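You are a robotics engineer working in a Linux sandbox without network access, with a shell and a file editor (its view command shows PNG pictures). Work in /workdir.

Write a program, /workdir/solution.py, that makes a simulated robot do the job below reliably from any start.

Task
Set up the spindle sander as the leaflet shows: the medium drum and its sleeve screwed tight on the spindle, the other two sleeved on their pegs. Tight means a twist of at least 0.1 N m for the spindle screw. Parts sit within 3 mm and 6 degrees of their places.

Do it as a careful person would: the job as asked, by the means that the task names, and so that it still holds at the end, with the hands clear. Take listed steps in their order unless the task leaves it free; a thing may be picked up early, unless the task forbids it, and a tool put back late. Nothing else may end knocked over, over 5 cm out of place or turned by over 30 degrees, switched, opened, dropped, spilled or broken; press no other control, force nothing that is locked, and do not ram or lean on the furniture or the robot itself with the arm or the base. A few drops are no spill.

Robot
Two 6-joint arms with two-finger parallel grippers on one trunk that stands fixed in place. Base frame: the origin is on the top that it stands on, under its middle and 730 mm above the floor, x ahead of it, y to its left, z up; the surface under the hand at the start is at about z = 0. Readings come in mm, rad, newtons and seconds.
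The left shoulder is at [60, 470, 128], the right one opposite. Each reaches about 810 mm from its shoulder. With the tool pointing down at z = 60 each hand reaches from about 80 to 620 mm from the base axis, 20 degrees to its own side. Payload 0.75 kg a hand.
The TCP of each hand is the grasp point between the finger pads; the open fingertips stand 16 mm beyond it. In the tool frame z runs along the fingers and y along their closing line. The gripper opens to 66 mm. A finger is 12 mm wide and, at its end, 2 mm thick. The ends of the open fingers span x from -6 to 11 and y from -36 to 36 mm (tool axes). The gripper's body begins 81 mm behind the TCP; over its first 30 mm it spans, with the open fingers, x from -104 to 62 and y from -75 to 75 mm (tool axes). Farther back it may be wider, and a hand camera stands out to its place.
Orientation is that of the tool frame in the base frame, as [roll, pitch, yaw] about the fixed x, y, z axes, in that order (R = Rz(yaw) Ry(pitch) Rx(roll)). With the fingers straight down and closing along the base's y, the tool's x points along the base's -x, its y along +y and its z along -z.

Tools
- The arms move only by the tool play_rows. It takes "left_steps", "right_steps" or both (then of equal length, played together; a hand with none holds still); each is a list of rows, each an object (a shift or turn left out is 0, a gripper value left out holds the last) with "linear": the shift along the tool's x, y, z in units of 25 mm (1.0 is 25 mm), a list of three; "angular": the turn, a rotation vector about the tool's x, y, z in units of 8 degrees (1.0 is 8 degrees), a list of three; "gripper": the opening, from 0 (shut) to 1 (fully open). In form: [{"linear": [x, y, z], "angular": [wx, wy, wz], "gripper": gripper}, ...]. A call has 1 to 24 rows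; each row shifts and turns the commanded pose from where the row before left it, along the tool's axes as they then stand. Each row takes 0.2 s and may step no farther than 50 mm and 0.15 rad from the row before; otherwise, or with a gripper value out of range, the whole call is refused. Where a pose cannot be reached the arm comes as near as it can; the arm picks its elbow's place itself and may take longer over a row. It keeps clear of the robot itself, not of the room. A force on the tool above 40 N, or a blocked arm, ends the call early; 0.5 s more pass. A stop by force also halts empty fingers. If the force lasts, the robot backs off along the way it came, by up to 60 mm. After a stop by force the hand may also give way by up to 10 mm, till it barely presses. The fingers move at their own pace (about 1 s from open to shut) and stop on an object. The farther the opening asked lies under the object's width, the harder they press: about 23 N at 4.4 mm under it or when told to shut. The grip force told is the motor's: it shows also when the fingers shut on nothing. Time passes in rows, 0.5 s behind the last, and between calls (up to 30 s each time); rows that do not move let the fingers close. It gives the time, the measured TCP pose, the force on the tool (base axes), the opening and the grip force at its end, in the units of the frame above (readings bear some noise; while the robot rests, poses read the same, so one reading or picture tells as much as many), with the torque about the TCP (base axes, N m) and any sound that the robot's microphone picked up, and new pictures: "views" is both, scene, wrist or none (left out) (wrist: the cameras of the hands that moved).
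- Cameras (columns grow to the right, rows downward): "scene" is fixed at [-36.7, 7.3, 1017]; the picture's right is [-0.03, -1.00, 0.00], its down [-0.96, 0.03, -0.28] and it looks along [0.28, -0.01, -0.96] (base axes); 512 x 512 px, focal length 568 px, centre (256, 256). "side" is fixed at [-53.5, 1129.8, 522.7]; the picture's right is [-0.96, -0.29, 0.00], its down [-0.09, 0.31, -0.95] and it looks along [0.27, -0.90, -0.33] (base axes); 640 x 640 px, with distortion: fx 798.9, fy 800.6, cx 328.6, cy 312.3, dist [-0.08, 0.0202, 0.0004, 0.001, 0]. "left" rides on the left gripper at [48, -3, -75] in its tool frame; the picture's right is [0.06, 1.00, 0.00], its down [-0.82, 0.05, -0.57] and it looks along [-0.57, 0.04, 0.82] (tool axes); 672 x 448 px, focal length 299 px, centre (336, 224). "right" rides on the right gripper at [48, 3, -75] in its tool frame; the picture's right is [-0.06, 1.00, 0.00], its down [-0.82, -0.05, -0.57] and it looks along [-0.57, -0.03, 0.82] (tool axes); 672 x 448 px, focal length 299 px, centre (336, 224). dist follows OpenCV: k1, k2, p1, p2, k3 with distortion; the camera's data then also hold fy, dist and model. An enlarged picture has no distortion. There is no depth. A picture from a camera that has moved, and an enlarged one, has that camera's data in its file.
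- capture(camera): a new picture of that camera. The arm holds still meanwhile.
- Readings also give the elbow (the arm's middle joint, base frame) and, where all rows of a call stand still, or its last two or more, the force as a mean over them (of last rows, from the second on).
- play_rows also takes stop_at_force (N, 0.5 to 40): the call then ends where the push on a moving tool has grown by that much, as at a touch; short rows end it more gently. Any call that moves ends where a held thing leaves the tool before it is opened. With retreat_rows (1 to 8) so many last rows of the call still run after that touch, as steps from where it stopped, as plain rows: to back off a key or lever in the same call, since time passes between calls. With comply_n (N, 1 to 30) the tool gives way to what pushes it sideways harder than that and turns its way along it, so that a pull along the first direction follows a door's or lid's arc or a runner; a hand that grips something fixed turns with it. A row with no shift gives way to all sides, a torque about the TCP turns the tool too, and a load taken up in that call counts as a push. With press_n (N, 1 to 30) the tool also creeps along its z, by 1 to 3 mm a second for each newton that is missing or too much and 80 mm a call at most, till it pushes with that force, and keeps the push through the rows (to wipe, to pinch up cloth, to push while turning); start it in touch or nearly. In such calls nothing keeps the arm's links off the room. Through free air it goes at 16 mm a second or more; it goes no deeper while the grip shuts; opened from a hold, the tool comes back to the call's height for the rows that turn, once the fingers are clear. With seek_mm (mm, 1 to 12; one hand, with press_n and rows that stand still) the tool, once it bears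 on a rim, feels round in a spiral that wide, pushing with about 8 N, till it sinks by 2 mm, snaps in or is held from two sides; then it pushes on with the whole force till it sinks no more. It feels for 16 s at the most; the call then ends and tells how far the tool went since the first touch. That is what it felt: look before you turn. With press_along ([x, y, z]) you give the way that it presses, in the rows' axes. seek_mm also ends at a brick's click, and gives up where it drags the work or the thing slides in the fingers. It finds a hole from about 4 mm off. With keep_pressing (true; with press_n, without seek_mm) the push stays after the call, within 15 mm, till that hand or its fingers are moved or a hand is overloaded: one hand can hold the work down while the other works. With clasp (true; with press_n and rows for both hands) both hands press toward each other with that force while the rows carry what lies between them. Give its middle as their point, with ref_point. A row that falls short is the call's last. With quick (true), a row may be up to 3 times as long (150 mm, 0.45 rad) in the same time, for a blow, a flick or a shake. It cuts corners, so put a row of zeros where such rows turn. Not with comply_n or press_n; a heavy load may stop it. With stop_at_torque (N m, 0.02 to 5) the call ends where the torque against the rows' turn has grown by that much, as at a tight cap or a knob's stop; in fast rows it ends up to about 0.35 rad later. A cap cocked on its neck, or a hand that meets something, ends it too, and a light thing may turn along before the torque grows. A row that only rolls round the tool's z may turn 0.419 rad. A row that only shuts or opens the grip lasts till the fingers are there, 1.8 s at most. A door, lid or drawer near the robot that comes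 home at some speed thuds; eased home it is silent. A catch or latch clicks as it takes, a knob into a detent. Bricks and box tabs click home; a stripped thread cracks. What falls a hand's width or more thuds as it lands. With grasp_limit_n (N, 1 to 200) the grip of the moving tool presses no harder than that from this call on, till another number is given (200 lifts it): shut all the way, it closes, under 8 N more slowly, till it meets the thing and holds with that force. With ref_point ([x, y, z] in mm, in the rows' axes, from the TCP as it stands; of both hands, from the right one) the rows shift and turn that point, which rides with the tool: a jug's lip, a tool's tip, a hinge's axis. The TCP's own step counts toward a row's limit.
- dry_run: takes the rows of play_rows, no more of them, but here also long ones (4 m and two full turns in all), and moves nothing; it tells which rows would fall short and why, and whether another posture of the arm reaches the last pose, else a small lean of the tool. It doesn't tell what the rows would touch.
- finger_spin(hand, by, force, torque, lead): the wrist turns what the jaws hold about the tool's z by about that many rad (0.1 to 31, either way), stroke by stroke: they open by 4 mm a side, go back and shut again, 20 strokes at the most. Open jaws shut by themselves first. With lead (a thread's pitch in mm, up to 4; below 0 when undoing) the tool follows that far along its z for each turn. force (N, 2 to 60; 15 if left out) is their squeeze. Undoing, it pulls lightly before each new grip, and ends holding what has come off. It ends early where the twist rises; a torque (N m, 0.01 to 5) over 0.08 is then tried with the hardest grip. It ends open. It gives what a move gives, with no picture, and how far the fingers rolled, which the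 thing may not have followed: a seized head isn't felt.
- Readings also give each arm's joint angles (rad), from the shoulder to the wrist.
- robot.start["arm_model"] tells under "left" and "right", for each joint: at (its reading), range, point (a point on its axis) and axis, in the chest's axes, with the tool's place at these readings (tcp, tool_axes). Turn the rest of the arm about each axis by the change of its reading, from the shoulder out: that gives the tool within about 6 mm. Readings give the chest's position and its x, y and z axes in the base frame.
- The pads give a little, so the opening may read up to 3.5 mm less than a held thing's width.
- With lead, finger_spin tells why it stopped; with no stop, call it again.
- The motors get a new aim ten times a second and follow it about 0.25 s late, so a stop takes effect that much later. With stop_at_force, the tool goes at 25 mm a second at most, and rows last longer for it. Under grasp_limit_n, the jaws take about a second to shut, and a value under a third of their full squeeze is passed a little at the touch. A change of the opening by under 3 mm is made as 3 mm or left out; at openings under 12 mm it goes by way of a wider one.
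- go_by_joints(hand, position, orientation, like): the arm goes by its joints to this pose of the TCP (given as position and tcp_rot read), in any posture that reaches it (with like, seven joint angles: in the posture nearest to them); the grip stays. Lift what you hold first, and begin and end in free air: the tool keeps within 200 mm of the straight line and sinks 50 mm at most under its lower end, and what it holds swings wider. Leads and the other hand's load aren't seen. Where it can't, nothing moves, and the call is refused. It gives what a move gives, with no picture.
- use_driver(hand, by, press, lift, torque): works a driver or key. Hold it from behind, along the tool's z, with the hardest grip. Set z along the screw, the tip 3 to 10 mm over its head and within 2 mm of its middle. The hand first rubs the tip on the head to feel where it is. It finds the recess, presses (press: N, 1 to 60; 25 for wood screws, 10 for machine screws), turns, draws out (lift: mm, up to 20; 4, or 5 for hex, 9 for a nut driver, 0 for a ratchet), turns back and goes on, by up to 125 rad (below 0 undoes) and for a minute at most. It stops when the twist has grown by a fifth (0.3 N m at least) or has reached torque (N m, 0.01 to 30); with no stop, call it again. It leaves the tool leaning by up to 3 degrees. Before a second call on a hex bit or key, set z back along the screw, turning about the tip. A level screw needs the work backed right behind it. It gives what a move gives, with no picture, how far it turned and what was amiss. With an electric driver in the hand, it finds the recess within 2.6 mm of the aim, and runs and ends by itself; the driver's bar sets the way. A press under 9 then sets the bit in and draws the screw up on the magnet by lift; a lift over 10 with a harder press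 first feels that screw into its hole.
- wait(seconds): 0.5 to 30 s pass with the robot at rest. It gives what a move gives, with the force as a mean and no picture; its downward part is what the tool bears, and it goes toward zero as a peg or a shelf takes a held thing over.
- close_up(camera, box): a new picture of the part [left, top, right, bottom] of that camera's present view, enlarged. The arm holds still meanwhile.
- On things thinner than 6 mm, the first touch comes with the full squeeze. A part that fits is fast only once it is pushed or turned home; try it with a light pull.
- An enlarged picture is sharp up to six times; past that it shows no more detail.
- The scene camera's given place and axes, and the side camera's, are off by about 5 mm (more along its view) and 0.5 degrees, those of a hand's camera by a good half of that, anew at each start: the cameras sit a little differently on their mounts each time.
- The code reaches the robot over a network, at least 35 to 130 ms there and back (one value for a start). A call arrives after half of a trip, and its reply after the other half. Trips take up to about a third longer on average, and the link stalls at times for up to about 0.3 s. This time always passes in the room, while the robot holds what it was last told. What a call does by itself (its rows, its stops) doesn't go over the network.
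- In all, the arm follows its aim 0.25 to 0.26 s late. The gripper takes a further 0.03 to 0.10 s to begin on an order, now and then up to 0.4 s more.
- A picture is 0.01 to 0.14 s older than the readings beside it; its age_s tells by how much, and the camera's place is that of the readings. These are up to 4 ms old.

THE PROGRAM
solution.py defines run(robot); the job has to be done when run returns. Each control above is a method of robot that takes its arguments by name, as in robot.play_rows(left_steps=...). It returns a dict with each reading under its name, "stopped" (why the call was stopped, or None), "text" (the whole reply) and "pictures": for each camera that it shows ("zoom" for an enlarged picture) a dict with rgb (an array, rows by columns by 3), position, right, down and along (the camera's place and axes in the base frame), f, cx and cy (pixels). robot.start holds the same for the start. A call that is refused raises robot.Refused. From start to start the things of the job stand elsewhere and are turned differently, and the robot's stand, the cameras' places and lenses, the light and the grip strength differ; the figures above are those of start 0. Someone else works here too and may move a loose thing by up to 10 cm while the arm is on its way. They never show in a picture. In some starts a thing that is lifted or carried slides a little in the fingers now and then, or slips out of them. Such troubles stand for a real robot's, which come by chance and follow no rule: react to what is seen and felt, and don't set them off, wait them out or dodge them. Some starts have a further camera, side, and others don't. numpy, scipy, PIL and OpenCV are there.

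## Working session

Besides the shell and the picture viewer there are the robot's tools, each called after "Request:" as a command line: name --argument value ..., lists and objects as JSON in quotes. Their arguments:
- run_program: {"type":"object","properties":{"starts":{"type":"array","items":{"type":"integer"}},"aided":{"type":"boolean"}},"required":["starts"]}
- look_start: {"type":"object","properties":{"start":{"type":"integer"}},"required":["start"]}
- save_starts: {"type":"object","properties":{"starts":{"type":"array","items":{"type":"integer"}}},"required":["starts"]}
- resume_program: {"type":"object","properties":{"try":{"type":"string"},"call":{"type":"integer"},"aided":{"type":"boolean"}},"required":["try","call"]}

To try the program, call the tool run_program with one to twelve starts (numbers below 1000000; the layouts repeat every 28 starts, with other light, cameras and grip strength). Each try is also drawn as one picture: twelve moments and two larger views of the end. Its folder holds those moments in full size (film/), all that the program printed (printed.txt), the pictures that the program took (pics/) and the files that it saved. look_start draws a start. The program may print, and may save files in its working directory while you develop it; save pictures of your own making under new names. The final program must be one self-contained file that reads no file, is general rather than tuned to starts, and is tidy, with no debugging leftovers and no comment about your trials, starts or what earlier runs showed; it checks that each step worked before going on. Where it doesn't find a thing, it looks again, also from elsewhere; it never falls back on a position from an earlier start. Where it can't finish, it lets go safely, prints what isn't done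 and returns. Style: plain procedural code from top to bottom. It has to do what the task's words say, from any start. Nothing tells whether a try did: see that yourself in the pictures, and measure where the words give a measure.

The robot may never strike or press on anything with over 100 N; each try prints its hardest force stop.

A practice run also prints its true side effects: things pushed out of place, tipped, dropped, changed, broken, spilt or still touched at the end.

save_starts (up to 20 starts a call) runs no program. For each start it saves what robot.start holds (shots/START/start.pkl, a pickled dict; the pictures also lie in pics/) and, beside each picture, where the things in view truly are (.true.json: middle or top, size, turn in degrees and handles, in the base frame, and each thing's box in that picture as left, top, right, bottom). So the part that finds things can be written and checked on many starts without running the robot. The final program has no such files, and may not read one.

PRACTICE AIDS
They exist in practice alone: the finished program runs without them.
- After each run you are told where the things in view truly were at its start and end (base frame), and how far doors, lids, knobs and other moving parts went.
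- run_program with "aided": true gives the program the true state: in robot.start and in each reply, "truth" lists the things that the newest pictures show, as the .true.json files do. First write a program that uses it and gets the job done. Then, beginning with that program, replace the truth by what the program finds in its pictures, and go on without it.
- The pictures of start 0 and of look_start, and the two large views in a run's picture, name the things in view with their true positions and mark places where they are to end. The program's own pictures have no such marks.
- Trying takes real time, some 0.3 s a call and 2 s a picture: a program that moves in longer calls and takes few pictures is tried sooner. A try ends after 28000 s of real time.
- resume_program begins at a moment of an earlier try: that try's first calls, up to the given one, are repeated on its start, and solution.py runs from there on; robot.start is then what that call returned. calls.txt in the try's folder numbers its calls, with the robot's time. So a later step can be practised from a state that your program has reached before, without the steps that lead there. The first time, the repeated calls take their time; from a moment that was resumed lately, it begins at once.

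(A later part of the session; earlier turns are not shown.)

```bash
cd /workdir; cat src/f_look.py src/h_plan.py
```

```text
# ---------------------------------------------------------------- looking through a hand's camera

def enlarged(robot, camera, whole, around=None, radius=0):
    """A picture free of distortion, enlarged to a ball given in the camera's frame if there is one."""
    size = np.array(whole.free.shape[::-1])
    half, middle = size / 2, size / 2
    if around is not None:
        half = half * np.clip(radius * whole.f / around[2] / half[1], 1 / 5.5, 1)
        middle = np.clip(project(whole, around), half, size - half)
    corners = np.r_[middle - half, middle + half].round().astype(int).tolist()
    return as_picture(robot.close_up(camera=camera, box=corners)['pictures']['zoom'])


def snap(arm, around=None, radius=0):
    """A picture from the hand's camera with the fingers masked."""
    pic = enlarged(arm.robot, arm.hand, arm.camera, around, radius)
    pic.view = tool_now(arm) @ arm.mount
    pic.bare = pic.free.copy()
    mask_fingers(pic, arm.mount, arm.width)
    return pic


def find_sander(cell, pic, expected, reach):
    """The sander's pose as a picture shows it, searched within reach pixels of the expected one, or None."""
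    def outline(eye):
        return sander_edges(eye, cell.fitted)

    guess = invert(pic.view) @ expected
    if reach > 40:
        turns = [(0, 0, a * DEG) for a in (-7, -3.5, 0, 3.5, 7)]
        guess = slide_outline(pic, variants(guess, np.zeros(3), (0.93, 1, 1.07), turns), outline, reach)
        guess = fit_outline(pic, guess, outline, [20, 20, 20, 0.08, 0.08, 0.08], (12, 10, 8, 6))[0]
    elif reach:
        guess = slide_outline(pic, [guess], outline, reach)
    pose, share, count = fit_outline(pic, guess, outline, [5, 5, 5] + [0.02 if reach > 40 else 0.005] * 3)
    log('  sander', show('sander', pic, [(pose, outline, True)] + ([(pic.held[1], lambda e: part_edges(pic.held[0], e), False)] if pic.held else [])), round(share, 2), count, (pic.view @ pose)[:3, 3] - expected[:3, 3], turn_vector((pic.view @ pose)[:3, :3] @ expected[:3, :3].T) / DEG)  #DBG
    return pic.view @ pose if share > 0.55 and count > 30 else None


def fit_mount(arm, pic):
    """How far the camera sits off its nominal mount, in six numbers, from the fingers' outline, or None."""
    bare = Record(**{**vars(pic), 'free': pic.bare, 'maps': None})
    edges, tip = finger_edges(arm.width), frame(origin=FINGER_TIP)
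    edges[:, :3] -= FINGER_TIP
    guess = slide_outline(bare, [invert(nominal_mount(arm.hand)) @ tip], lambda eye: edges, 20)
    pose, share, _ = fit_outline(bare, guess, lambda eye: edges, [4, 4, 4, 0.008, 0.008, 0.008], (8, 6, 4, 3, 2))
    if share < .85: log('  mount', show('mount', bare, [(pose, lambda eye: edges, True)]), round(share, 2), (tip @ invert(pose))[:3, 3])  #DBG
    step = invert(nominal_mount(arm.hand)) @ tip @ invert(pose)
    return np.r_[step[:3, 3], turn_vector(step[:3, :3])] if share > 0.6 else None


def camera_over(arm, place, heading, slant, height):
    """The tool's pose at which its camera looks at a place from that height, slanting toward the heading."""
    axes = pointing_down(heading, slant - 35 * DEG)
    eye = place + height * np.array([-np.cos(heading) * np.tan(slant), -np.sin(heading) * np.tan(slant), 1])
    return frame(axes, eye - axes @ arm.mount[:3, 3])


def calibration_poses(cell, arm, count):
    """Tool poses that show the sander from well apart."""
    solids, shape, choices = solids_of(cell, arm), hand_shape(FULL_OPENING), []
    middle = carry(cell.sander, [30, 0, 0])
    for heading in heading_from(arm.hand, middle) + np.arange(-120, 121, 20) * DEG:
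        for slant in np.array([12, 25, 38, 50, 58]) * DEG:
            q = joints_of(arm.hand, camera_over(arm, middle, heading, slant, 235))
            if joint_room(q) > 0.05 and clearance(solids, arm.hand, q, shape) > 40:
                choices.append((slant, q))
    steep = max(40 * DEG, min(slant for slant, _ in choices) + 10 * DEG)
    choices = [q for slant, q in choices if slant < steep]
    chosen = [min(choices, key=lambda q: abs(q[5]) + abs(q[3]))]
    while len(chosen) < count:
        chosen.append(max(choices, key=lambda q: min(np.linalg.norm((q - c) * [2, 2, 2, 2, 2, 1]) for c in chosen)))
    return [tool_of(arm.hand, q) for q in chosen[:1] + sorted(chosen[1:], key=lambda q: q[5])]


def solve_calibration(cell, views, mounts, start):
    """The joint offsets, camera mounts and sander pose that best explain the views taken so far."""
    doubt = np.r_[OFFSET_DOUBT, MOUNT_DOUBT, OFFSET_DOUBT, MOUNT_DOUBT, SANDER_DOUBT]

    def apply(x):
        for arm, part in zip(cell.arms, (x * doubt)[:18].reshape(2, 9)):
            arm.offsets = part[:6]
            arm.mount = frame(turn(part[6:]), FINGER_TIP - turn(part[6:]) @ FINGER_TIP) @ mounts[arm.hand]
        cell.sander = start @ nudge((x * doubt)[18:])

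    def residuals(x):
        apply(x)
        errors = [invert(cell.sander) @ tool_of(arm.hand, q + arm.offsets) @ arm.mount @ seen for arm, q, seen in views]
        gap = sander_gap(cell.board, shifted(cell.sander, (start - cell.sander)[:3, 3] * [1, 1, 0]))
        return np.concatenate([x, [gap / 1.5]] + [np.r_[e[:3, 3] / 0.8, turn_vector(e[:3, :3]) / 0.005] for e in errors])

    found = least_squares(residuals, np.zeros(24), loss='soft_l1', f_scale=2, ftol=1e-4)
    apply(found.x)
    if len(views) in (5, 10): log('  calib', (found.x * doubt)[:18] / DEG, cell.sander[:3, 3], cell.sander[:2, 2] / DEG, 'worst', np.abs(found.fun[25:]).reshape(-1, 6).max(1))  #DBG


def calibrate(cell):
    """Looks at the sander with each hand. Returns whether both saw it often enough."""
    views, mounts, start = [], {arm.hand: arm.mount for arm in cell.arms}, cell.sander
    for arm in cell.arms[::-1]:
        steps, seen = [], 0
        for goal in calibration_poses(cell, arm, 5):
            travel(cell, arm, goal, FULL_OPENING)
            pic = snap(arm)
            steps += [step for step in [fit_mount(arm, pic)] if step is not None]
            sander = find_sander(cell, pic, cell.sander, 90 if seen < 2 else 44)
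            if steps:
                mounts[arm.hand] = nominal_mount(arm.hand) @ nudge(np.median(steps, axis=0))
            if sander is not None:
                seen += 1
                views.append((arm, arm.q, invert(pic.view) @ sander))
                solve_calibration(cell, views, mounts, start)
        park(cell, arm)
        if seen < 2:
            return False
    shift = (cell.sander - start)[:3, 3] * [1, 1, 0]
    cell.scene_shift, cell.board, cell.stand = cell.scene_shift + shift, shifted(cell.board, shift), shifted(cell.stand, shift)
    cell.leaflet = None if cell.leaflet is None else shifted(cell.leaflet, shift)
    cell.parts = {name: shifted(pose, shift) for name, pose in cell.parts.items()}
    return True


def fit_part(pic, name, guess, doubt, reach, width=None):
    """A part's pose in the camera's frame and the share of its outline that fits, searched within reach mm.

    With a width, the part is the one in the fingers, which squeeze a soft part out of round.
    """
    part, held = PARTS[name], width is None
    middle = np.array([0, 0, part.h / 2])
    oval = np.array([1, 1 if held or part.h < 30 else min(1, (width + PAD_GIVE) / 2 / part.r), 1])

    def outline(eye):
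        return part_edges(name, eye / oval + middle) * np.tile(oval, 2) - np.r_[middle, 0, 0, 0]

    DBG.outline = lambda e: outline(e - middle) + np.r_[middle, 0, 0, 0]  #DBG
    pose = guess @ frame(origin=middle)
    depth = max(pose[2, 3], 40)
    turns = [np.zeros(3)] + [np.eye(3)[axis] * share * doubt[3 + axis] for axis in (0, 1)
                             for share in (-1, -0.5, 0.5, 1) if doubt[3 + axis] > 0.05]
    scales = 1 + np.linspace(-1, 1, 3) * min(reach, doubt[2], 6) / depth
    pose = slide_outline(pic, variants(pose, np.zeros(3), scales, turns), outline,
                         int(np.clip(reach * pic.f / depth, 4, 70)), held)
    first = np.clip(1.5 * pic.f / depth, 4, 10)
    pose, share, _ = fit_outline(pic, pose, outline, doubt, (first, 0.7 * first, 0.5 * first, 2, 2), held)
    for step in (0.03, 0.015):
        scales = 1 + np.array([-step, step]) * min(1, doubt[2] / 4)
        tries = [fit_outline(pic, slide_outline(pic, [other], outline, 6, held), outline, doubt, (3, 2, 2), held)[:2]
                 for other in variants(pose, np.zeros(3), scales)]
        pose, share = max([(pose, share + 0.02)] + tries, key=lambda found: found[1])
    return pose @ frame(origin=-middle), min(share, 1)


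def find_part(arm, name, expected, reach, least=0.55):
    """A loose part's pose from a close look at where it is expected, or None."""
    part = PARTS[name]
    middle = carry(invert(tool_now(arm) @ arm.mount) @ expected, [0, 0, part.h / 2])
    pic = snap(arm, middle, np.hypot(part.r, part.h / 2) + reach + 6)
    slant = abs(expected[2, 2])
    doubt = [reach / 2 + 2] * 3 + ([0.01, 0.01] if slant > 0.97 else [0.12, 0.1 if slant > 0.3 else 0.02]) + [0.001]
    pose, share = fit_part(pic, name, invert(pic.view) @ expected, doubt, reach)
    log('  part', name, show('part', pic, [(pose, lambda e: part_edges(name, e), True)]), round(share, 2), carry(pic.view @ pose, [0, 0, part.h / 2]), carry(pic.view @ pose, [0, 0, part.h / 2]) - carry(expected, [0, 0, part.h / 2]), (pic.view @ pose)[:3, 2])  #DBG
    return pic.view @ pose if share > least else None


def find_on_post(cell, arm, name):
    """A part's pose on its spindle or peg as the hand's camera shows it from above, and its height over its seat."""
    part = PARTS[name]
    sander = find_sander(cell, snap(arm), cell.sander, 24)
    if sander is None:
        return None, np.inf
    seat = seat_pose(sander, name)
    pic = snap(arm, carry(invert(tool_now(arm) @ arm.mount) @ seat, (part.h + 5) * UP), part.r + 18)

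    def outline(eye):
        edges = part_edges(name, eye + part.h * UP)
        edges = edges[edges[:, 2] > (0 if name == 'screw' else part.h - 4)]
        if name in ('washer', 'throat ring'):
            post = SPINDLE_RADIUS if name == 'washer' else PARTS['medium sleeve'].r
            edges = edges[~behind_cylinder(edges[:, :3], eye + part.h * UP, post + 1, 0, SPINDLE_TOP - HOLE_FLOOR)]
        if name == 'screw':
            edges = edges[edges[:, 2] > SHANK_LENGTH - 4]
        return edges - np.r_[part.h * UP, 0, 0, 0]

    tops = [invert(pic.view) @ seat @ frame(origin=(part.h + height) * UP)
            for height in (0, 3, 6, 9, 13, 18, 24, 31, 39, 48, 58) if height < part.entry - part.seat[2] + 8]
    tries = [fit_outline(pic, slide_outline(pic, [top], outline, int(1.5 * pic.f / top[2, 3]) + 2), outline,
                         [1, 1, 2, 0.02, 0.02, 0.001], (4, 3, 2)) for top in tops]
    heights = [(invert(seat) @ pic.view @ top)[2, 3] - part.h for top, _, _ in tries]
    best = np.argmax([share - 0.1 * (abs(height) > SEATED) for (_, share, _), height in zip(tries, heights)])
    log('  post', name, show('post', pic, [(tries[best][0], outline, True)]), round(tries[best][1], 2), (invert(seat) @ pic.view @ tries[best][0])[:3, 3] - part.h * UP, np.round([t[1] for t in tries][:5], 2), np.round(heights[:5], 1))  #DBG
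    if tries[best][1] < 0.35:
        return None, np.inf
    return pic.view @ tries[best][0] @ frame(origin=-part.h * UP), heights[best]


def measure_grasp(arm):
    """Measures from a close look how the held part sits in the fingers. Returns whether it was seen there."""
    name, part = arm.held, PARTS[arm.held]
    guess = invert(arm.mount) @ arm.grasp
    pic = snap(arm, carry(guess, [0, 0, part.h * 0.6]), np.hypot(part.r, part.h / 2) + 8)
    for doubt, reach in (([1.5, 0.4, 1.5, 0.01, 0.015, 0.001], 3), ([5, 0.4, 5, 0.01, 0.2, 0.001], 14)):
        pose, share = fit_part(pic, name, guess, doubt, reach, arm.width)
        log('  held', name, show('held', pic, [(pose, DBG.outline, False)]), round(share, 2), (invert(guess) @ pose)[:3, 3], turn_vector((invert(guess) @ pose)[:3, :3]) / DEG, 'y', carry(arm.mount @ pose, [0, 0, PARTS[name].grip])[1].round(2))  #DBG
        if share > 0.5:
            arm.grasp = arm.mount @ pose
            return True
    return False


def grasp_unchanged(arm, pic):
    """Whether a picture shows the held part where it was measured."""
    known = invert(arm.mount) @ arm.grasp
    pose, share = fit_part(pic, arm.held, known, [1, 0.4, 1, 0.01, 0.03, 0.001], 3, arm.width)
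    ends = [[0, 0, 0], [0, 0, PARTS[arm.held].h]]
    moved = np.abs(project(pic, carry(pose, ends)) - project(pic, carry(known, ends))).max()
    if not (share > 0.45 and moved < 1.8): log('  changed', round(share, 2), round(moved, 1))  #DBG
    return share > 0.45 and moved < 1.8


# ---------------------------------------------------------------- choosing a hand and a grasp

def grasp_pose(name, lean):
    """The tool's pose in a part's frame when it holds the part at that lean."""
    axes = pointing_down(0, lean)
    return frame(axes, THINGS[name].grip * UP - axes @ THINGS[name].pad)


def tip_level(tool, opening=0):
    """The height of the fingertips' lowest corner."""
    return carry(tool, FINGER_TIP + [[x, y * (opening / 2 + 2), 0] for x in (-5, 5) for y in (-1, 1)])[:, 2].min()


def way_out(tool):
    """The steepest direction in which the tool can leave a part that lies between its fingers."""
    return unit(UP - tool[:3, 1] * tool[2, 1])


def foot_level(name, pose):
    """The height of a part's lowest point."""
    part, slant = PARTS[name], np.hypot(*pose[:2, 2])
    rims = [(0, SHANK_RADIUS), (SHANK_LENGTH, part.r)] if name == 'screw' else [(0, part.r), (part.h, part.r)]
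    return min(pose[2, 3] + z * pose[2, 2] - radius * slant for z, radius in rims)


def off_the_ground(name, pose, tool):
    """A grasp raised so that the fingertips stay above what the part lies or leans on."""
    floor = foot_level(name, pose)
    if name == 'washer' and abs(floor - BOARD_TOP - STANDS[name][2]) < 4:
        floor = BOARD_TOP
    if 0.4 < abs(pose[2, 2]) < 0.96 and floor < BOARD_TOP / 2:
        floor += BOARD_TOP
    low = floor + 0.3 - tip_level(tool, opening_for(name) * (abs(tool[2, 1]) > 0.1))
    return shifted(tool, max(low, 0) / way_out(tool)[2] * way_out(tool))


def opening_for(name):
    return min(FULL_OPENING, 2 * PARTS[name].r + 18)


def release_level(name, grasp):
    """The level on the sander at which a part is let go."""
    return max(PARTS[name].seat[2], PARTS[name].stop - tip_level(invert(grasp)))


def pose_cost(solids, hand, tool, heights, shape):
    """How awkward the poses at these heights above a tool pose are; infinite if one cannot be taken."""
    joints = [joints_of(hand, shifted(tool, height * way_out(tool))) for height in heights]
    room = min(joint_room(q) for q in joints)
    if room < 0.02:
        return np.inf
    gaps = np.min([room_to(solids, hand, q, shape) for q in joints], axis=0)
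    gaps[:SURFACES, :FINGER_END_POINTS] = np.inf
    gaps = gaps.min(1)
    if gaps.min() < -4:
        return np.inf
    crowding = 8 / (np.clip(gaps, 0, 30) + 2) - 0.25 - 2 * np.minimum(gaps, 0)
    return 0.3 / (min(room, 0.5) + 0.05) + crowding.sum() + 0.1 * abs(joints[0][5])


def best_pick(solids, hand, name, pose, lean):
    """The cost, the part's pose and the tool's pose of the best way to take a part at that lean."""
    part, shape = PARTS[name], hand_shape(opening_for(name))
    ends = [pose] if name in ('screw', 'clamp disc') else [pose, pose @ frame(about_y(np.pi), part.h * UP)]
    choices = [(np.inf, None, None)]
    for end in ends:
        downhill, rolls = np.arctan2(-end[2, 1], -end[2, 0]), (0, -15, 15, -30, 30) if part.h > 30 else (0,)
        ways = [(downhill + side + roll * DEG, abs(roll) / 8) for side in (0, np.pi) for roll in rolls]
        for heading, cost in [(heading, 0) for heading in HEADINGS] if end[2, 2] > 0.97 else ways:
            turned = end @ frame(about_z(heading))
            tool = turned @ grasp_pose(name, lean)
            if tool[2, 2] < -np.cos(52 * DEG):
                tool = off_the_ground(name, turned, tool)
                cost += pose_cost(solids, hand, tool, (0, 25, 60), shape) + 2 * (1 + tool[2, 2])
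                choices.append((cost + 1.0 * (cost < np.inf and headroom(hand, tool) < 90), turned, tool))
    return min(choices, key=lambda choice: choice[0])


def headroom(hand, tool):
    """How far the tool can rise straight up from a pose, up to 100 mm."""
    return next((h for h in range(100, 0, -10) if joint_room(joints_of(hand, shifted(tool, h * UP))) > 0), 0)


def best_seat(cell, solids, hand, name, grasp):
    """The cost and the held part's pose of the best heading at which to fit it."""
    part, shape = PARTS[name], hand_shape(2 * PARTS[name].r + 5)
    level = release_level(name, grasp)
    heights = np.linspace(0, max(part.entry + 35 - level, 50), 3)
    seats = [seat_pose(cell.sander, name, level) @ frame(about_z(heading)) for heading in HEADINGS]
    choices = [(pose_cost(solids, hand, seat @ invert(grasp), heights, shape), seat) for seat in seats]
    return min(choices, key=lambda choice: choice[0])


def fitting_leans(name):
    """The leans at which a part may be fitted, each with its cost. At these the camera sees its lower end."""
    if name == 'screw':
        return [(lean * DEG, abs(lean + 50) / 10) for lean in (-62, -58, -54, -50, -46, -42)]
    if PARTS[name].h > 30:
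        return [(lean * DEG, abs(lean) / 12) for lean in (-60, -52, -45, -30, 0, 8, 15, 22, 30)]
    return [(lean * DEG, abs(lean) / 7) for lean in (-30, -22, -15, -8, 0, 8, 15, 22, 30)]


def fitting_ways(cell, solids, name):
    """The arms and leans with which a part can be fitted, each with its cost, the cheapest first."""
    ways = [(cost + best_seat(cell, solids, arm.hand, name, invert(grasp_pose(name, lean)))[0], arm, lean)
            for arm in cell.arms for lean, cost in fitting_leans(name)]
    return sorted((way for way in ways if way[0] < np.inf), key=lambda way: way[0])


def plan_pick(solids, ways, name, pose):
    """The cheapest of the ways, with the pick from a pose counted in; the cost is infinite if there is none."""
    best = Record(cost=np.inf)
    for cost, arm, lean in ways:
        if cost + 0.5 < best.cost:
            pick_cost, turned, tool = best_pick(solids, arm.hand, name, pose, lean)
            if cost + pick_cost < best.cost:
                best = Record(cost=cost + pick_cost, arm=arm, pose=turned, tool=tool, lean=lean, rest=None)
    return best


def free_spots(cell, solids, name):
    """Places on the board that are clear of everything, spread well apart, the most open first."""
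    reach = np.subtract(BOARD_HALF, 40)
    spots = carry(cell.board, [(x, y, 0) for x in np.linspace(-reach[0], reach[0], 13)
                               for y in np.linspace(-reach[1], reach[1], 37)])
    room = np.minimum(distances(solids, spots + 5 * UP)[2:].min(0) - PARTS[name].r, 70)
    chosen = []
    for i in np.argsort(np.linalg.norm(spots - REST_NEAR, axis=1) / 20 - room):
        if room[i] > 18 and all(np.linalg.norm(spots[i] - spot) > 50 for spot in chosen):
            chosen.append(spots[i])
    return chosen


def rests_at(name, spot, lying):
    """The poses in which a part can be set down on a spot, in groups that differ only by a turn about its axis."""
    if not lying:
        return [[resting(name, spot, spot[2], heading) for heading in HEADINGS]]
    tilt = SCREW_TILT if name == 'screw' else np.pi / 2
    return [[resting(name, spot, spot[2], heading, tilt) @ frame(about_z(spin)) for spin in (0, np.pi)]
            for heading in HEADINGS[::2]]


def rest_cost(solids, hand, name, grasp, rest):
    tool = rest @ invert(grasp)
    if tool[2, 2] > 0.01:
        return np.inf
    return pose_cost(solids, hand, tool, (0, 25, 50), hand_shape(opening_for(name))) + 2 * (1 + tool[2, 2])


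def rest_choices(cell, solids, name, away_from=None):
    """Groups of poses in which a part could be set down, each with what that costs in itself."""
    spots = [spot for spot in free_spots(cell, solids, name) if away_from is None or np.linalg.norm(spot - away_from) > 150]
    standing = [(0, group) for spot in spots[:24] for group in rests_at(name, spot, False)]
    lying = [(3 * (name != 'screw'), group) for spot in spots[:12] for group in rests_at(name, spot, True)]
    return lying if name == 'screw' else standing + lying if PARTS[name].h > 30 else standing


def plan_move(cell, name, away_from=None):
    """The cheapest way to take a part to its seat or, if that is awkward, to a rest from which it is easier.

    With away_from, the part is only to be cleared from that place.
    """
    solids, pose = solids_of(cell, but=name), cell.parts[name]
    ways = fitting_ways(cell, solids, name)
    best = plan_pick(solids, ways if away_from is None else [], name, pose)
    if best.cost < AWKWARD:
        return best
    most = 135 if name == 'screw' else 90 if PARTS[name].h > 30 else 30
    picks = [plan_pick(solids, [(AWKWARD / 2, arm, lean * DEG)], name, pose)
             for arm in cell.arms for lean in range(-most, most + 1, 15)]
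    for extra, group in rest_choices(cell, solids, name, away_from):
        choices = [(extra + pick.cost + rest_cost(solids, pick.arm.hand, name, invert(grasp_pose(name, pick.lean)), rest),
                    pick, rest) for pick in picks if extra + pick.cost + 2.5 < best.cost for rest in group]
        cost, pick, rest = min(choices, key=lambda choice: choice[0], default=(np.inf, None, None))
        if cost + 1.5 < best.cost:
            cost += plan_pick(solids, ways, name, rest).cost
            if cost < best.cost:
                best = Record(**{**vars(pick), 'cost': cost, 'rest': rest})
    return best
```

```bash
cd /workdir; cat src/i_work.py src/k_job.py
```

```text
# ---------------------------------------------------------------- picking and fitting

def miss_of(arm, goal, point):
    """The way from a point of the tool to where the goal pose has it."""
    return carry(goal, point) - carry(tool_now(arm), point)


def sink(arm, goal, point, axis=UP, push=5):
    """Lowers the tool along an axis to a pose or till it pushes with that force. Returns how far it stays short."""
    free = arm.force @ axis
    beyond = max(-2.5, (goal - tool_aimed(arm))[:3, 3] @ axis)
    for step in range(10):
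        if not go_straight(arm, shifted(goal, -beyond * axis), 6):
            break
        short = -miss_of(arm, goal, point) @ axis
        log('   sink', round(beyond, 1), round(short, 1), arm.force)  #DBG
        if short < 0.7 or arm.force @ axis - free > push or beyond > 12:
            break
        lag = arm.aim - arm.trim - arm.q
        arm.trim = arm.trim + 0.35 * np.clip(lag, -0.012, 0.012) * [0, 1, 0, 0, 0, 0]
        beyond += np.clip(0.4 * short, 1, 3)
    return -miss_of(arm, goal, point) @ axis


def rise(arm, height, axis=UP, step=12):
    """Lifts the tool along an axis, as far as the arm reaches. Returns whether the move ran to its end."""
    tool = tool_aimed(arm)
    return go_straight(arm, shifted(tool, min(height, max(headroom(arm.hand, tool), 10)) * axis), step)


def holding(arm, name):
    return -5 < arm.width - 2 * THINGS[name].r < 2


def shift_of(name, old, new):
    """How far a part's ends have moved between two poses."""
    ends = [[0, 0, 0], [0, 0, max(PARTS[name].h, PARTS[name].r)]]
    a, b = carry(old, ends), carry(new, ends)
    return min(np.linalg.norm(a - other, axis=1).max() for other in ([b, b[::-1]] if PARTS[name].h > 30 else [b]))


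def look_over(cell, arm, name):
    """Updates the map from a hand's camera. Returns how far things round the named part stood off it, or None."""
    part, seen = PARTS[name], spot_parts(cell, snap(arm), loose_names(cell), 0.45)
    expected = seen.pop(name, cell.parts[name])
    pose = find_part(arm, name, expected, 12, 0.8)
    if pose is None:
        middle = carry(invert(tool_now(arm) @ arm.mount), middle_of(name, expected))
        pic = snap(arm, middle, np.hypot(part.r, part.h / 2) + 45)
        pose = spot_parts(cell, pic, [name], 0.25).get(name)
        log('  over', show('over', pic, [(invert(pic.view) @ (expected if pose is None else pose), lambda e: part_edges(name, e), True)]), np.sort([c[0] for c in DBG.choices])[::-1][:3])  #DBG
    if pose is not None:
        seen[name] = pose
    log('  shifts', {n: round(shift_of(n, cell.parts[n], p)) for n, p in seen.items() if n in cell.parts})  #DBG
    shifts = [shift_of(other, cell.parts[other], pose) if other in cell.parts else np.inf for other, pose in seen.items()
              if np.linalg.norm(pose[:3, 3] - expected[:3, 3]) < 130]
    cell.parts.update(seen)
    return max(shifts) if name in seen else None


def approach(cell, name, away_from):
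    """Brings a hand over a part. Returns the plan for it, or None if the part is not where the map has it."""
    for attempt in range(4):
        plan = plan_move(cell, name, away_from)
        if plan.cost == np.inf:
            log('no plan', name)  #DBG
            break
        log('plan', name, round(plan.cost, 1), plan.arm.hand, round(plan.lean / DEG), DBG.t, '' if plan.rest is None else plan.rest[:3, 2:].T.ravel())  #DBG
        for other in cell.arms:
            if other is not plan.arm:
                park(cell, other)
        travel(cell, plan.arm, shifted(plan.tool, headroom(plan.arm.hand, plan.tool) * way_out(plan.tool)), FULL_OPENING)
        shift = look_over(cell, plan.arm, name)
        if shift is None:
            return None
        if shift < 7:
            break
    return plan


def pick(cell, arm, name, pose, tool):
    """Takes a part with the planned grasp. Returns whether the hand holds it, lifted."""
    part, way = PARTS[name], way_out(tool)
    top = carry(pose, [[0, 0, 0], [0, 0, part.h]])[:, 2].max() + part.r * np.hypot(*pose[:2, 2])
    hover = top + 9 - tip_level(tool)
    grasp, leeway = invert(pose) @ tool, [1.0, 2.0] if name == 'screw' else [2.0, min(2.0, 31.2 - part.r)]
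    for height, reach in ((hover + 25, 9), (hover, 4)):
        come_down(arm, shifted(tool, min(height, headroom(arm.hand, tool)) * way), 0.9)
        pose = find_part(arm, name, pose, reach)
        if pose is None:
            rise(arm, 100, way)
            return False
        tool = off_the_ground(name, pose, pose @ grasp)
    set_opening(arm, opening_for(name))
    for attempt in range(6):
        miss = miss_of(arm, tool, part.pad)
        log('  pick miss', np.array([miss @ np.cross(way, tool[:3, 1]), miss @ tool[:3, 1], miss @ way + hover]))  #DBG
        if abs(miss @ tool[:3, 1]) < leeway[1] and abs(miss @ np.cross(way, tool[:3, 1])) < leeway[0]:
            break
        come_down(arm, shifted(tool, hover * way))
    short = sink(arm, tool, part.pad, way)
    log('  at grasp', miss_of(arm, tool, part.pad), arm.force, DBG.t)  #DBG
    if short < 3:
        set_opening(arm, 0, grasp_limit_n=part.squeeze)
        log('  width', round(arm.width - 2 * part.r, 1), DBG.reply[arm.hand + '_gripper_force'])  #DBG
        if holding(arm, name):
            arm.held, arm.grasp = name, invert(tool_now(arm)) @ pose
            arm.grasp = frame(about_y(np.arctan2(arm.grasp[0, 2], arm.grasp[2, 2])), arm.grasp[:3, 3] * [1, 0, 1])
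            del cell.parts[name]
            rise(arm, 100)
            if holding(arm, name):
                return True
    arm.held = None
    set_opening(arm, opening_for(name))
    rise(arm, 100, way)
    return False


def put_down(cell, arm, rests):
    """Sets the held part down in the easiest of these poses and lets it go."""
    name = arm.held
    part, solids = PARTS[name], solids_of(cell, but=name)
    measure_grasp(arm)
    rest = min(rests, key=lambda rest: rest_cost(solids, arm.hand, name, arm.grasp, rest))
    tool = off_the_ground(name, rest, rest @ invert(arm.grasp))
    log('put down', name, rest[:3, 3], rest[:3, 2], rest_cost(solids, arm.hand, name, arm.grasp, rest))  #DBG
    if travel(cell, arm, shifted(tool, 50 * UP)) and come_down(arm, shifted(tool, 12 * UP), 0.9):
        sink(arm, shifted(tool, -3 * UP), part.pad, push=4)
    if holding(arm, name):
        cell.parts[name] = shifted(rest, (tool_now(arm) @ arm.grasp - rest)[:3, 3] * [1, 1, 0])
    arm.held = None
    set_opening(arm, opening_for(name))
    rise(arm, 100)


def tool_for(arm, seat):
    """The tool's pose that puts the held part on a seat while turning it as little as can be."""
    axes = tool_aimed(arm)[:3, :3] @ arm.grasp[:3, :3]
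    return frame(swing(axes[:, 2], seat[:3, 2]) @ axes, seat[:3, 3]) @ invert(arm.grasp)


def sight(cell, arm, sander, reach):
    """From one picture, the held part's place in the fingers and the sander's pose; None if either is unclear."""
    pic = snap(arm)
    if not (holding(arm, arm.held) and (grasp_unchanged(arm, pic) or measure_grasp(arm))):
        return None
    pic.held = arm.held, invert(arm.mount) @ arm.grasp
    return find_sander(cell, pic, sander, reach)


def held_on(arm, sander, name):
    """The held part's pose over its seat, with heights counted as on the sander."""
    return invert(seat_pose(sander, name, 0)) @ tool_now(arm) @ arm.grasp


def fit_on(cell, arm, name):
    """Carries the held part to its seat and lets it go there. Returns whether it got that far."""
    part = PARTS[name]
    measure_grasp(arm)
    cost, seat = best_seat(cell, solids_of(cell, but=name), arm.hand, name, arm.grasp)
    if cost == np.inf:
        return False
    axis, sander = cell.sander[:3, 2], cell.sander
    above = shifted(seat, (part.entry + 35 - release_level(name, arm.grasp)) * axis) @ invert(arm.grasp)
    if not travel(cell, arm, above):
        return False
    for height, gain, reach in ((20, 1.0, 24), (9, 0.8, 6)):
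        come_down(arm, tool_for(arm, seat_pose(sander, name, part.entry + height)), gain)
        sander = sight(cell, arm, sander, reach)
        if sander is None:
            return False
    for attempt in range(14):
        come_down(arm, tool_for(arm, seat_pose(sander, name, part.entry + 4.5)), 0.6)
        sander = sight(cell, arm, sander, 0)
        if sander is None:
            return False
        over = held_on(arm, sander, name)
        log(' hover', over[:3, 3] - part.entry * UP, over[:2, 2] / DEG, arm.force)  #DBG
        if np.hypot(*over[:2, 3]) > 0.7 + 0.05 * attempt:
            continue
        level = max(release_level(name, arm.grasp), part.entry - 6)
        sink(arm, tool_for(arm, seat_pose(sander, name, level)), arm.grasp[:3, 3], axis)
        sander = sight(cell, arm, sander, 0)
        if sander is None:
            return False
        over = held_on(arm, sander, name)
        log(' entered', over[:3, 3] - part.entry * UP, over[:2, 2] / DEG, arm.force)  #DBG
        if over[2, 3] < min(level + 2.5, part.entry - 2):
            break
    else:
        return False
    goal = tool_for(arm, seat_pose(sander, name, release_level(name, arm.grasp)))
    if over[2, 3] > release_level(name, arm.grasp) + 10:
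        go_straight(arm, shifted(goal, 6 * axis), 5, stop_at_force=20)
    short = sink(arm, goal, arm.grasp[:3, 3], axis)
    over = held_on(arm, sander, name)
    log(' down', round(short, 1), over[:3, 3] - part.seat[2] * UP, over[:2, 2] / DEG, arm.force)  #DBG
    set_opening(arm, 2 * part.r + 6)
    arm.held = None
    rise(arm, max(part.entry, part.seat[2] + part.h) + 25 - carry(invert(sander) @ tool_now(arm), FINGER_TIP)[2], axis)
    return True


# ---------------------------------------------------------------- the job

def new_cell(robot):
    """What is known of the bench. Till it is mapped, things are taken to stand in its middle."""
    board = frame(origin=BENCH_MIDDLE + BOARD_TOP * UP)
    return Record(robot=robot, arms=[new_arm(robot, hand) for hand in HANDS], mapped=False,
                  camera=as_picture(robot.start['pictures']['scene']), scene_shift=np.zeros(3),
                  board=board, stand=stand_on(board), leaflet=None, sander=shifted(board, -SANDER_FOOT * UP),
                  parts={}, fitted=[], misses={name: [] for name in PARTS})


def check_seat(cell, arm, name):
    """Looks whether a part rests on its seat and notes where it is. Returns whether it does."""
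    pose, height = find_on_post(cell, arm, name)
    if abs(height) < SEATED or name == 'screw' and 0 < height < SCREW_LOOSE + SEATED:
        cell.fitted.append(name)
    elif pose is not None:
        cell.parts[name] = pose
    return name in cell.fitted


def search(cell, name):
    """Looks for a part with the scene camera, then with the hands' cameras. Returns whether it was found."""
    if survey(cell) and name in cell.parts:
        return True
    seat = carry(cell.sander, [*PARTS[name].seat[:2], 0])
    for place in [seat] + [carry(cell.board, (x, y, 0)) for y in (300, 100, -100, -300) for x in (-150, 100)]:
        arm = min(cell.arms, key=lambda arm: np.linalg.norm(place - SHOULDER[arm.hand]))
        view = viewpoint(cell, arm, place)
        if view is None:
            continue
        for other in cell.arms:
            if other is not arm:
                park(cell, other)
        travel(cell, arm, view, FULL_OPENING)
        if place is seat:
            check_seat(cell, arm, name)
        if name in cell.fitted or name in cell.parts:
            return True
        cell.parts.update(spot_parts(cell, snap(arm, carry(invert(view @ arm.mount), place), 170), [name], 0.25))
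    return name in cell.parts


def viewpoint(cell, arm, place):
    """The tool's pose from which the camera looks down on a place most easily, or None."""
    solids, shape, choices = solids_of(cell), hand_shape(FULL_OPENING), []
    for heading in heading_from(arm.hand, place) + np.arange(-90, 91, 30) * DEG:
        for slant in np.array([12, 25, 38, 50]) * DEG:
            tool = camera_over(arm, place, heading, slant, 250)
            choices.append((pose_cost(solids, arm.hand, tool, (-25, 0), shape) + 2 * slant, tool))
    cost, tool = min(choices, key=lambda choice: choice[0])
    return tool if cost < np.inf else None


def set_aside(cell, arm):
    """Puts the held part down wherever there is room, or lets go of nothing if it has slipped out."""
    name = arm.held
    if holding(arm, name):
        choices = rest_choices(cell, solids_of(cell, but=name), name)
        put_down(cell, arm, [rest for _, group in choices for rest in group])
    arm.held = None


def move(cell, name, away_from=None):
    """Takes a part one move on: to its seat or to a better place. Returns False if there is no way to take it."""
    plan = approach(cell, name, away_from)
    if plan is None:
        cell.misses[name].append(middle_of(name, cell.parts.pop(name)))
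        return True
    if plan.cost == np.inf:
        return False
    arm = plan.arm
    if not pick(cell, arm, name, plan.pose, plan.tool):
        return True
    if plan.rest is not None:
        put_down(cell, arm, [plan.rest])
        return True
    for attempt in range(3):
        if fit_on(cell, arm, name):
            check_seat(cell, arm, name)
            return True
        rise(arm, 80)
        if not holding(arm, name):
            break
        survey(cell)
    set_aside(cell, arm)
    return True


def install(cell, name):
    """Gets a part from wherever it is onto its seat. Returns whether it rests there."""
    for attempt in range(10):
        log('=====', name, attempt, DBG.t)  #DBG
        if name not in cell.parts and not (search(cell, name) or search(cell, name)):
            return False
        if name not in cell.fitted and not move(cell, name):
            place = middle_of(name, cell.parts[name])
            near = sorted(cell.parts, key=lambda other: np.linalg.norm(middle_of(other, cell.parts[other]) - place))
            if not any(move(cell, other, place) for other in near[1:3]
                       if np.linalg.norm(middle_of(other, cell.parts[other]) - place) < 130):
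                return False
        if name in cell.fitted:
            return True
    return False


def run(robot):
    cell = new_cell(robot)
    steps = [*list(PARTS)[:6], 'tighten', *list(PARTS)[6:]]
    cell, steps = dev_start(cell, steps)  #DBG
    try:
        ready = cell.mapped or any(survey(cell) and calibrate(cell) for attempt in range(3))
        dump(cell, 'ready')  #DBG
        while ready and steps and (tighten(cell) if steps[0] == 'tighten' else install(cell, steps[0])):
            dump(cell, steps[0])  #DBG
            steps.pop(0)
    except robot.Refused as refusal:
        print('A move was refused:', refusal)
    for arm in cell.arms:
        if arm.held in PARTS:
            set_aside(cell, arm)
        park(cell, arm)
    print('Not done: ' + ', '.join(steps) if steps else 'The sander is set up.')
```

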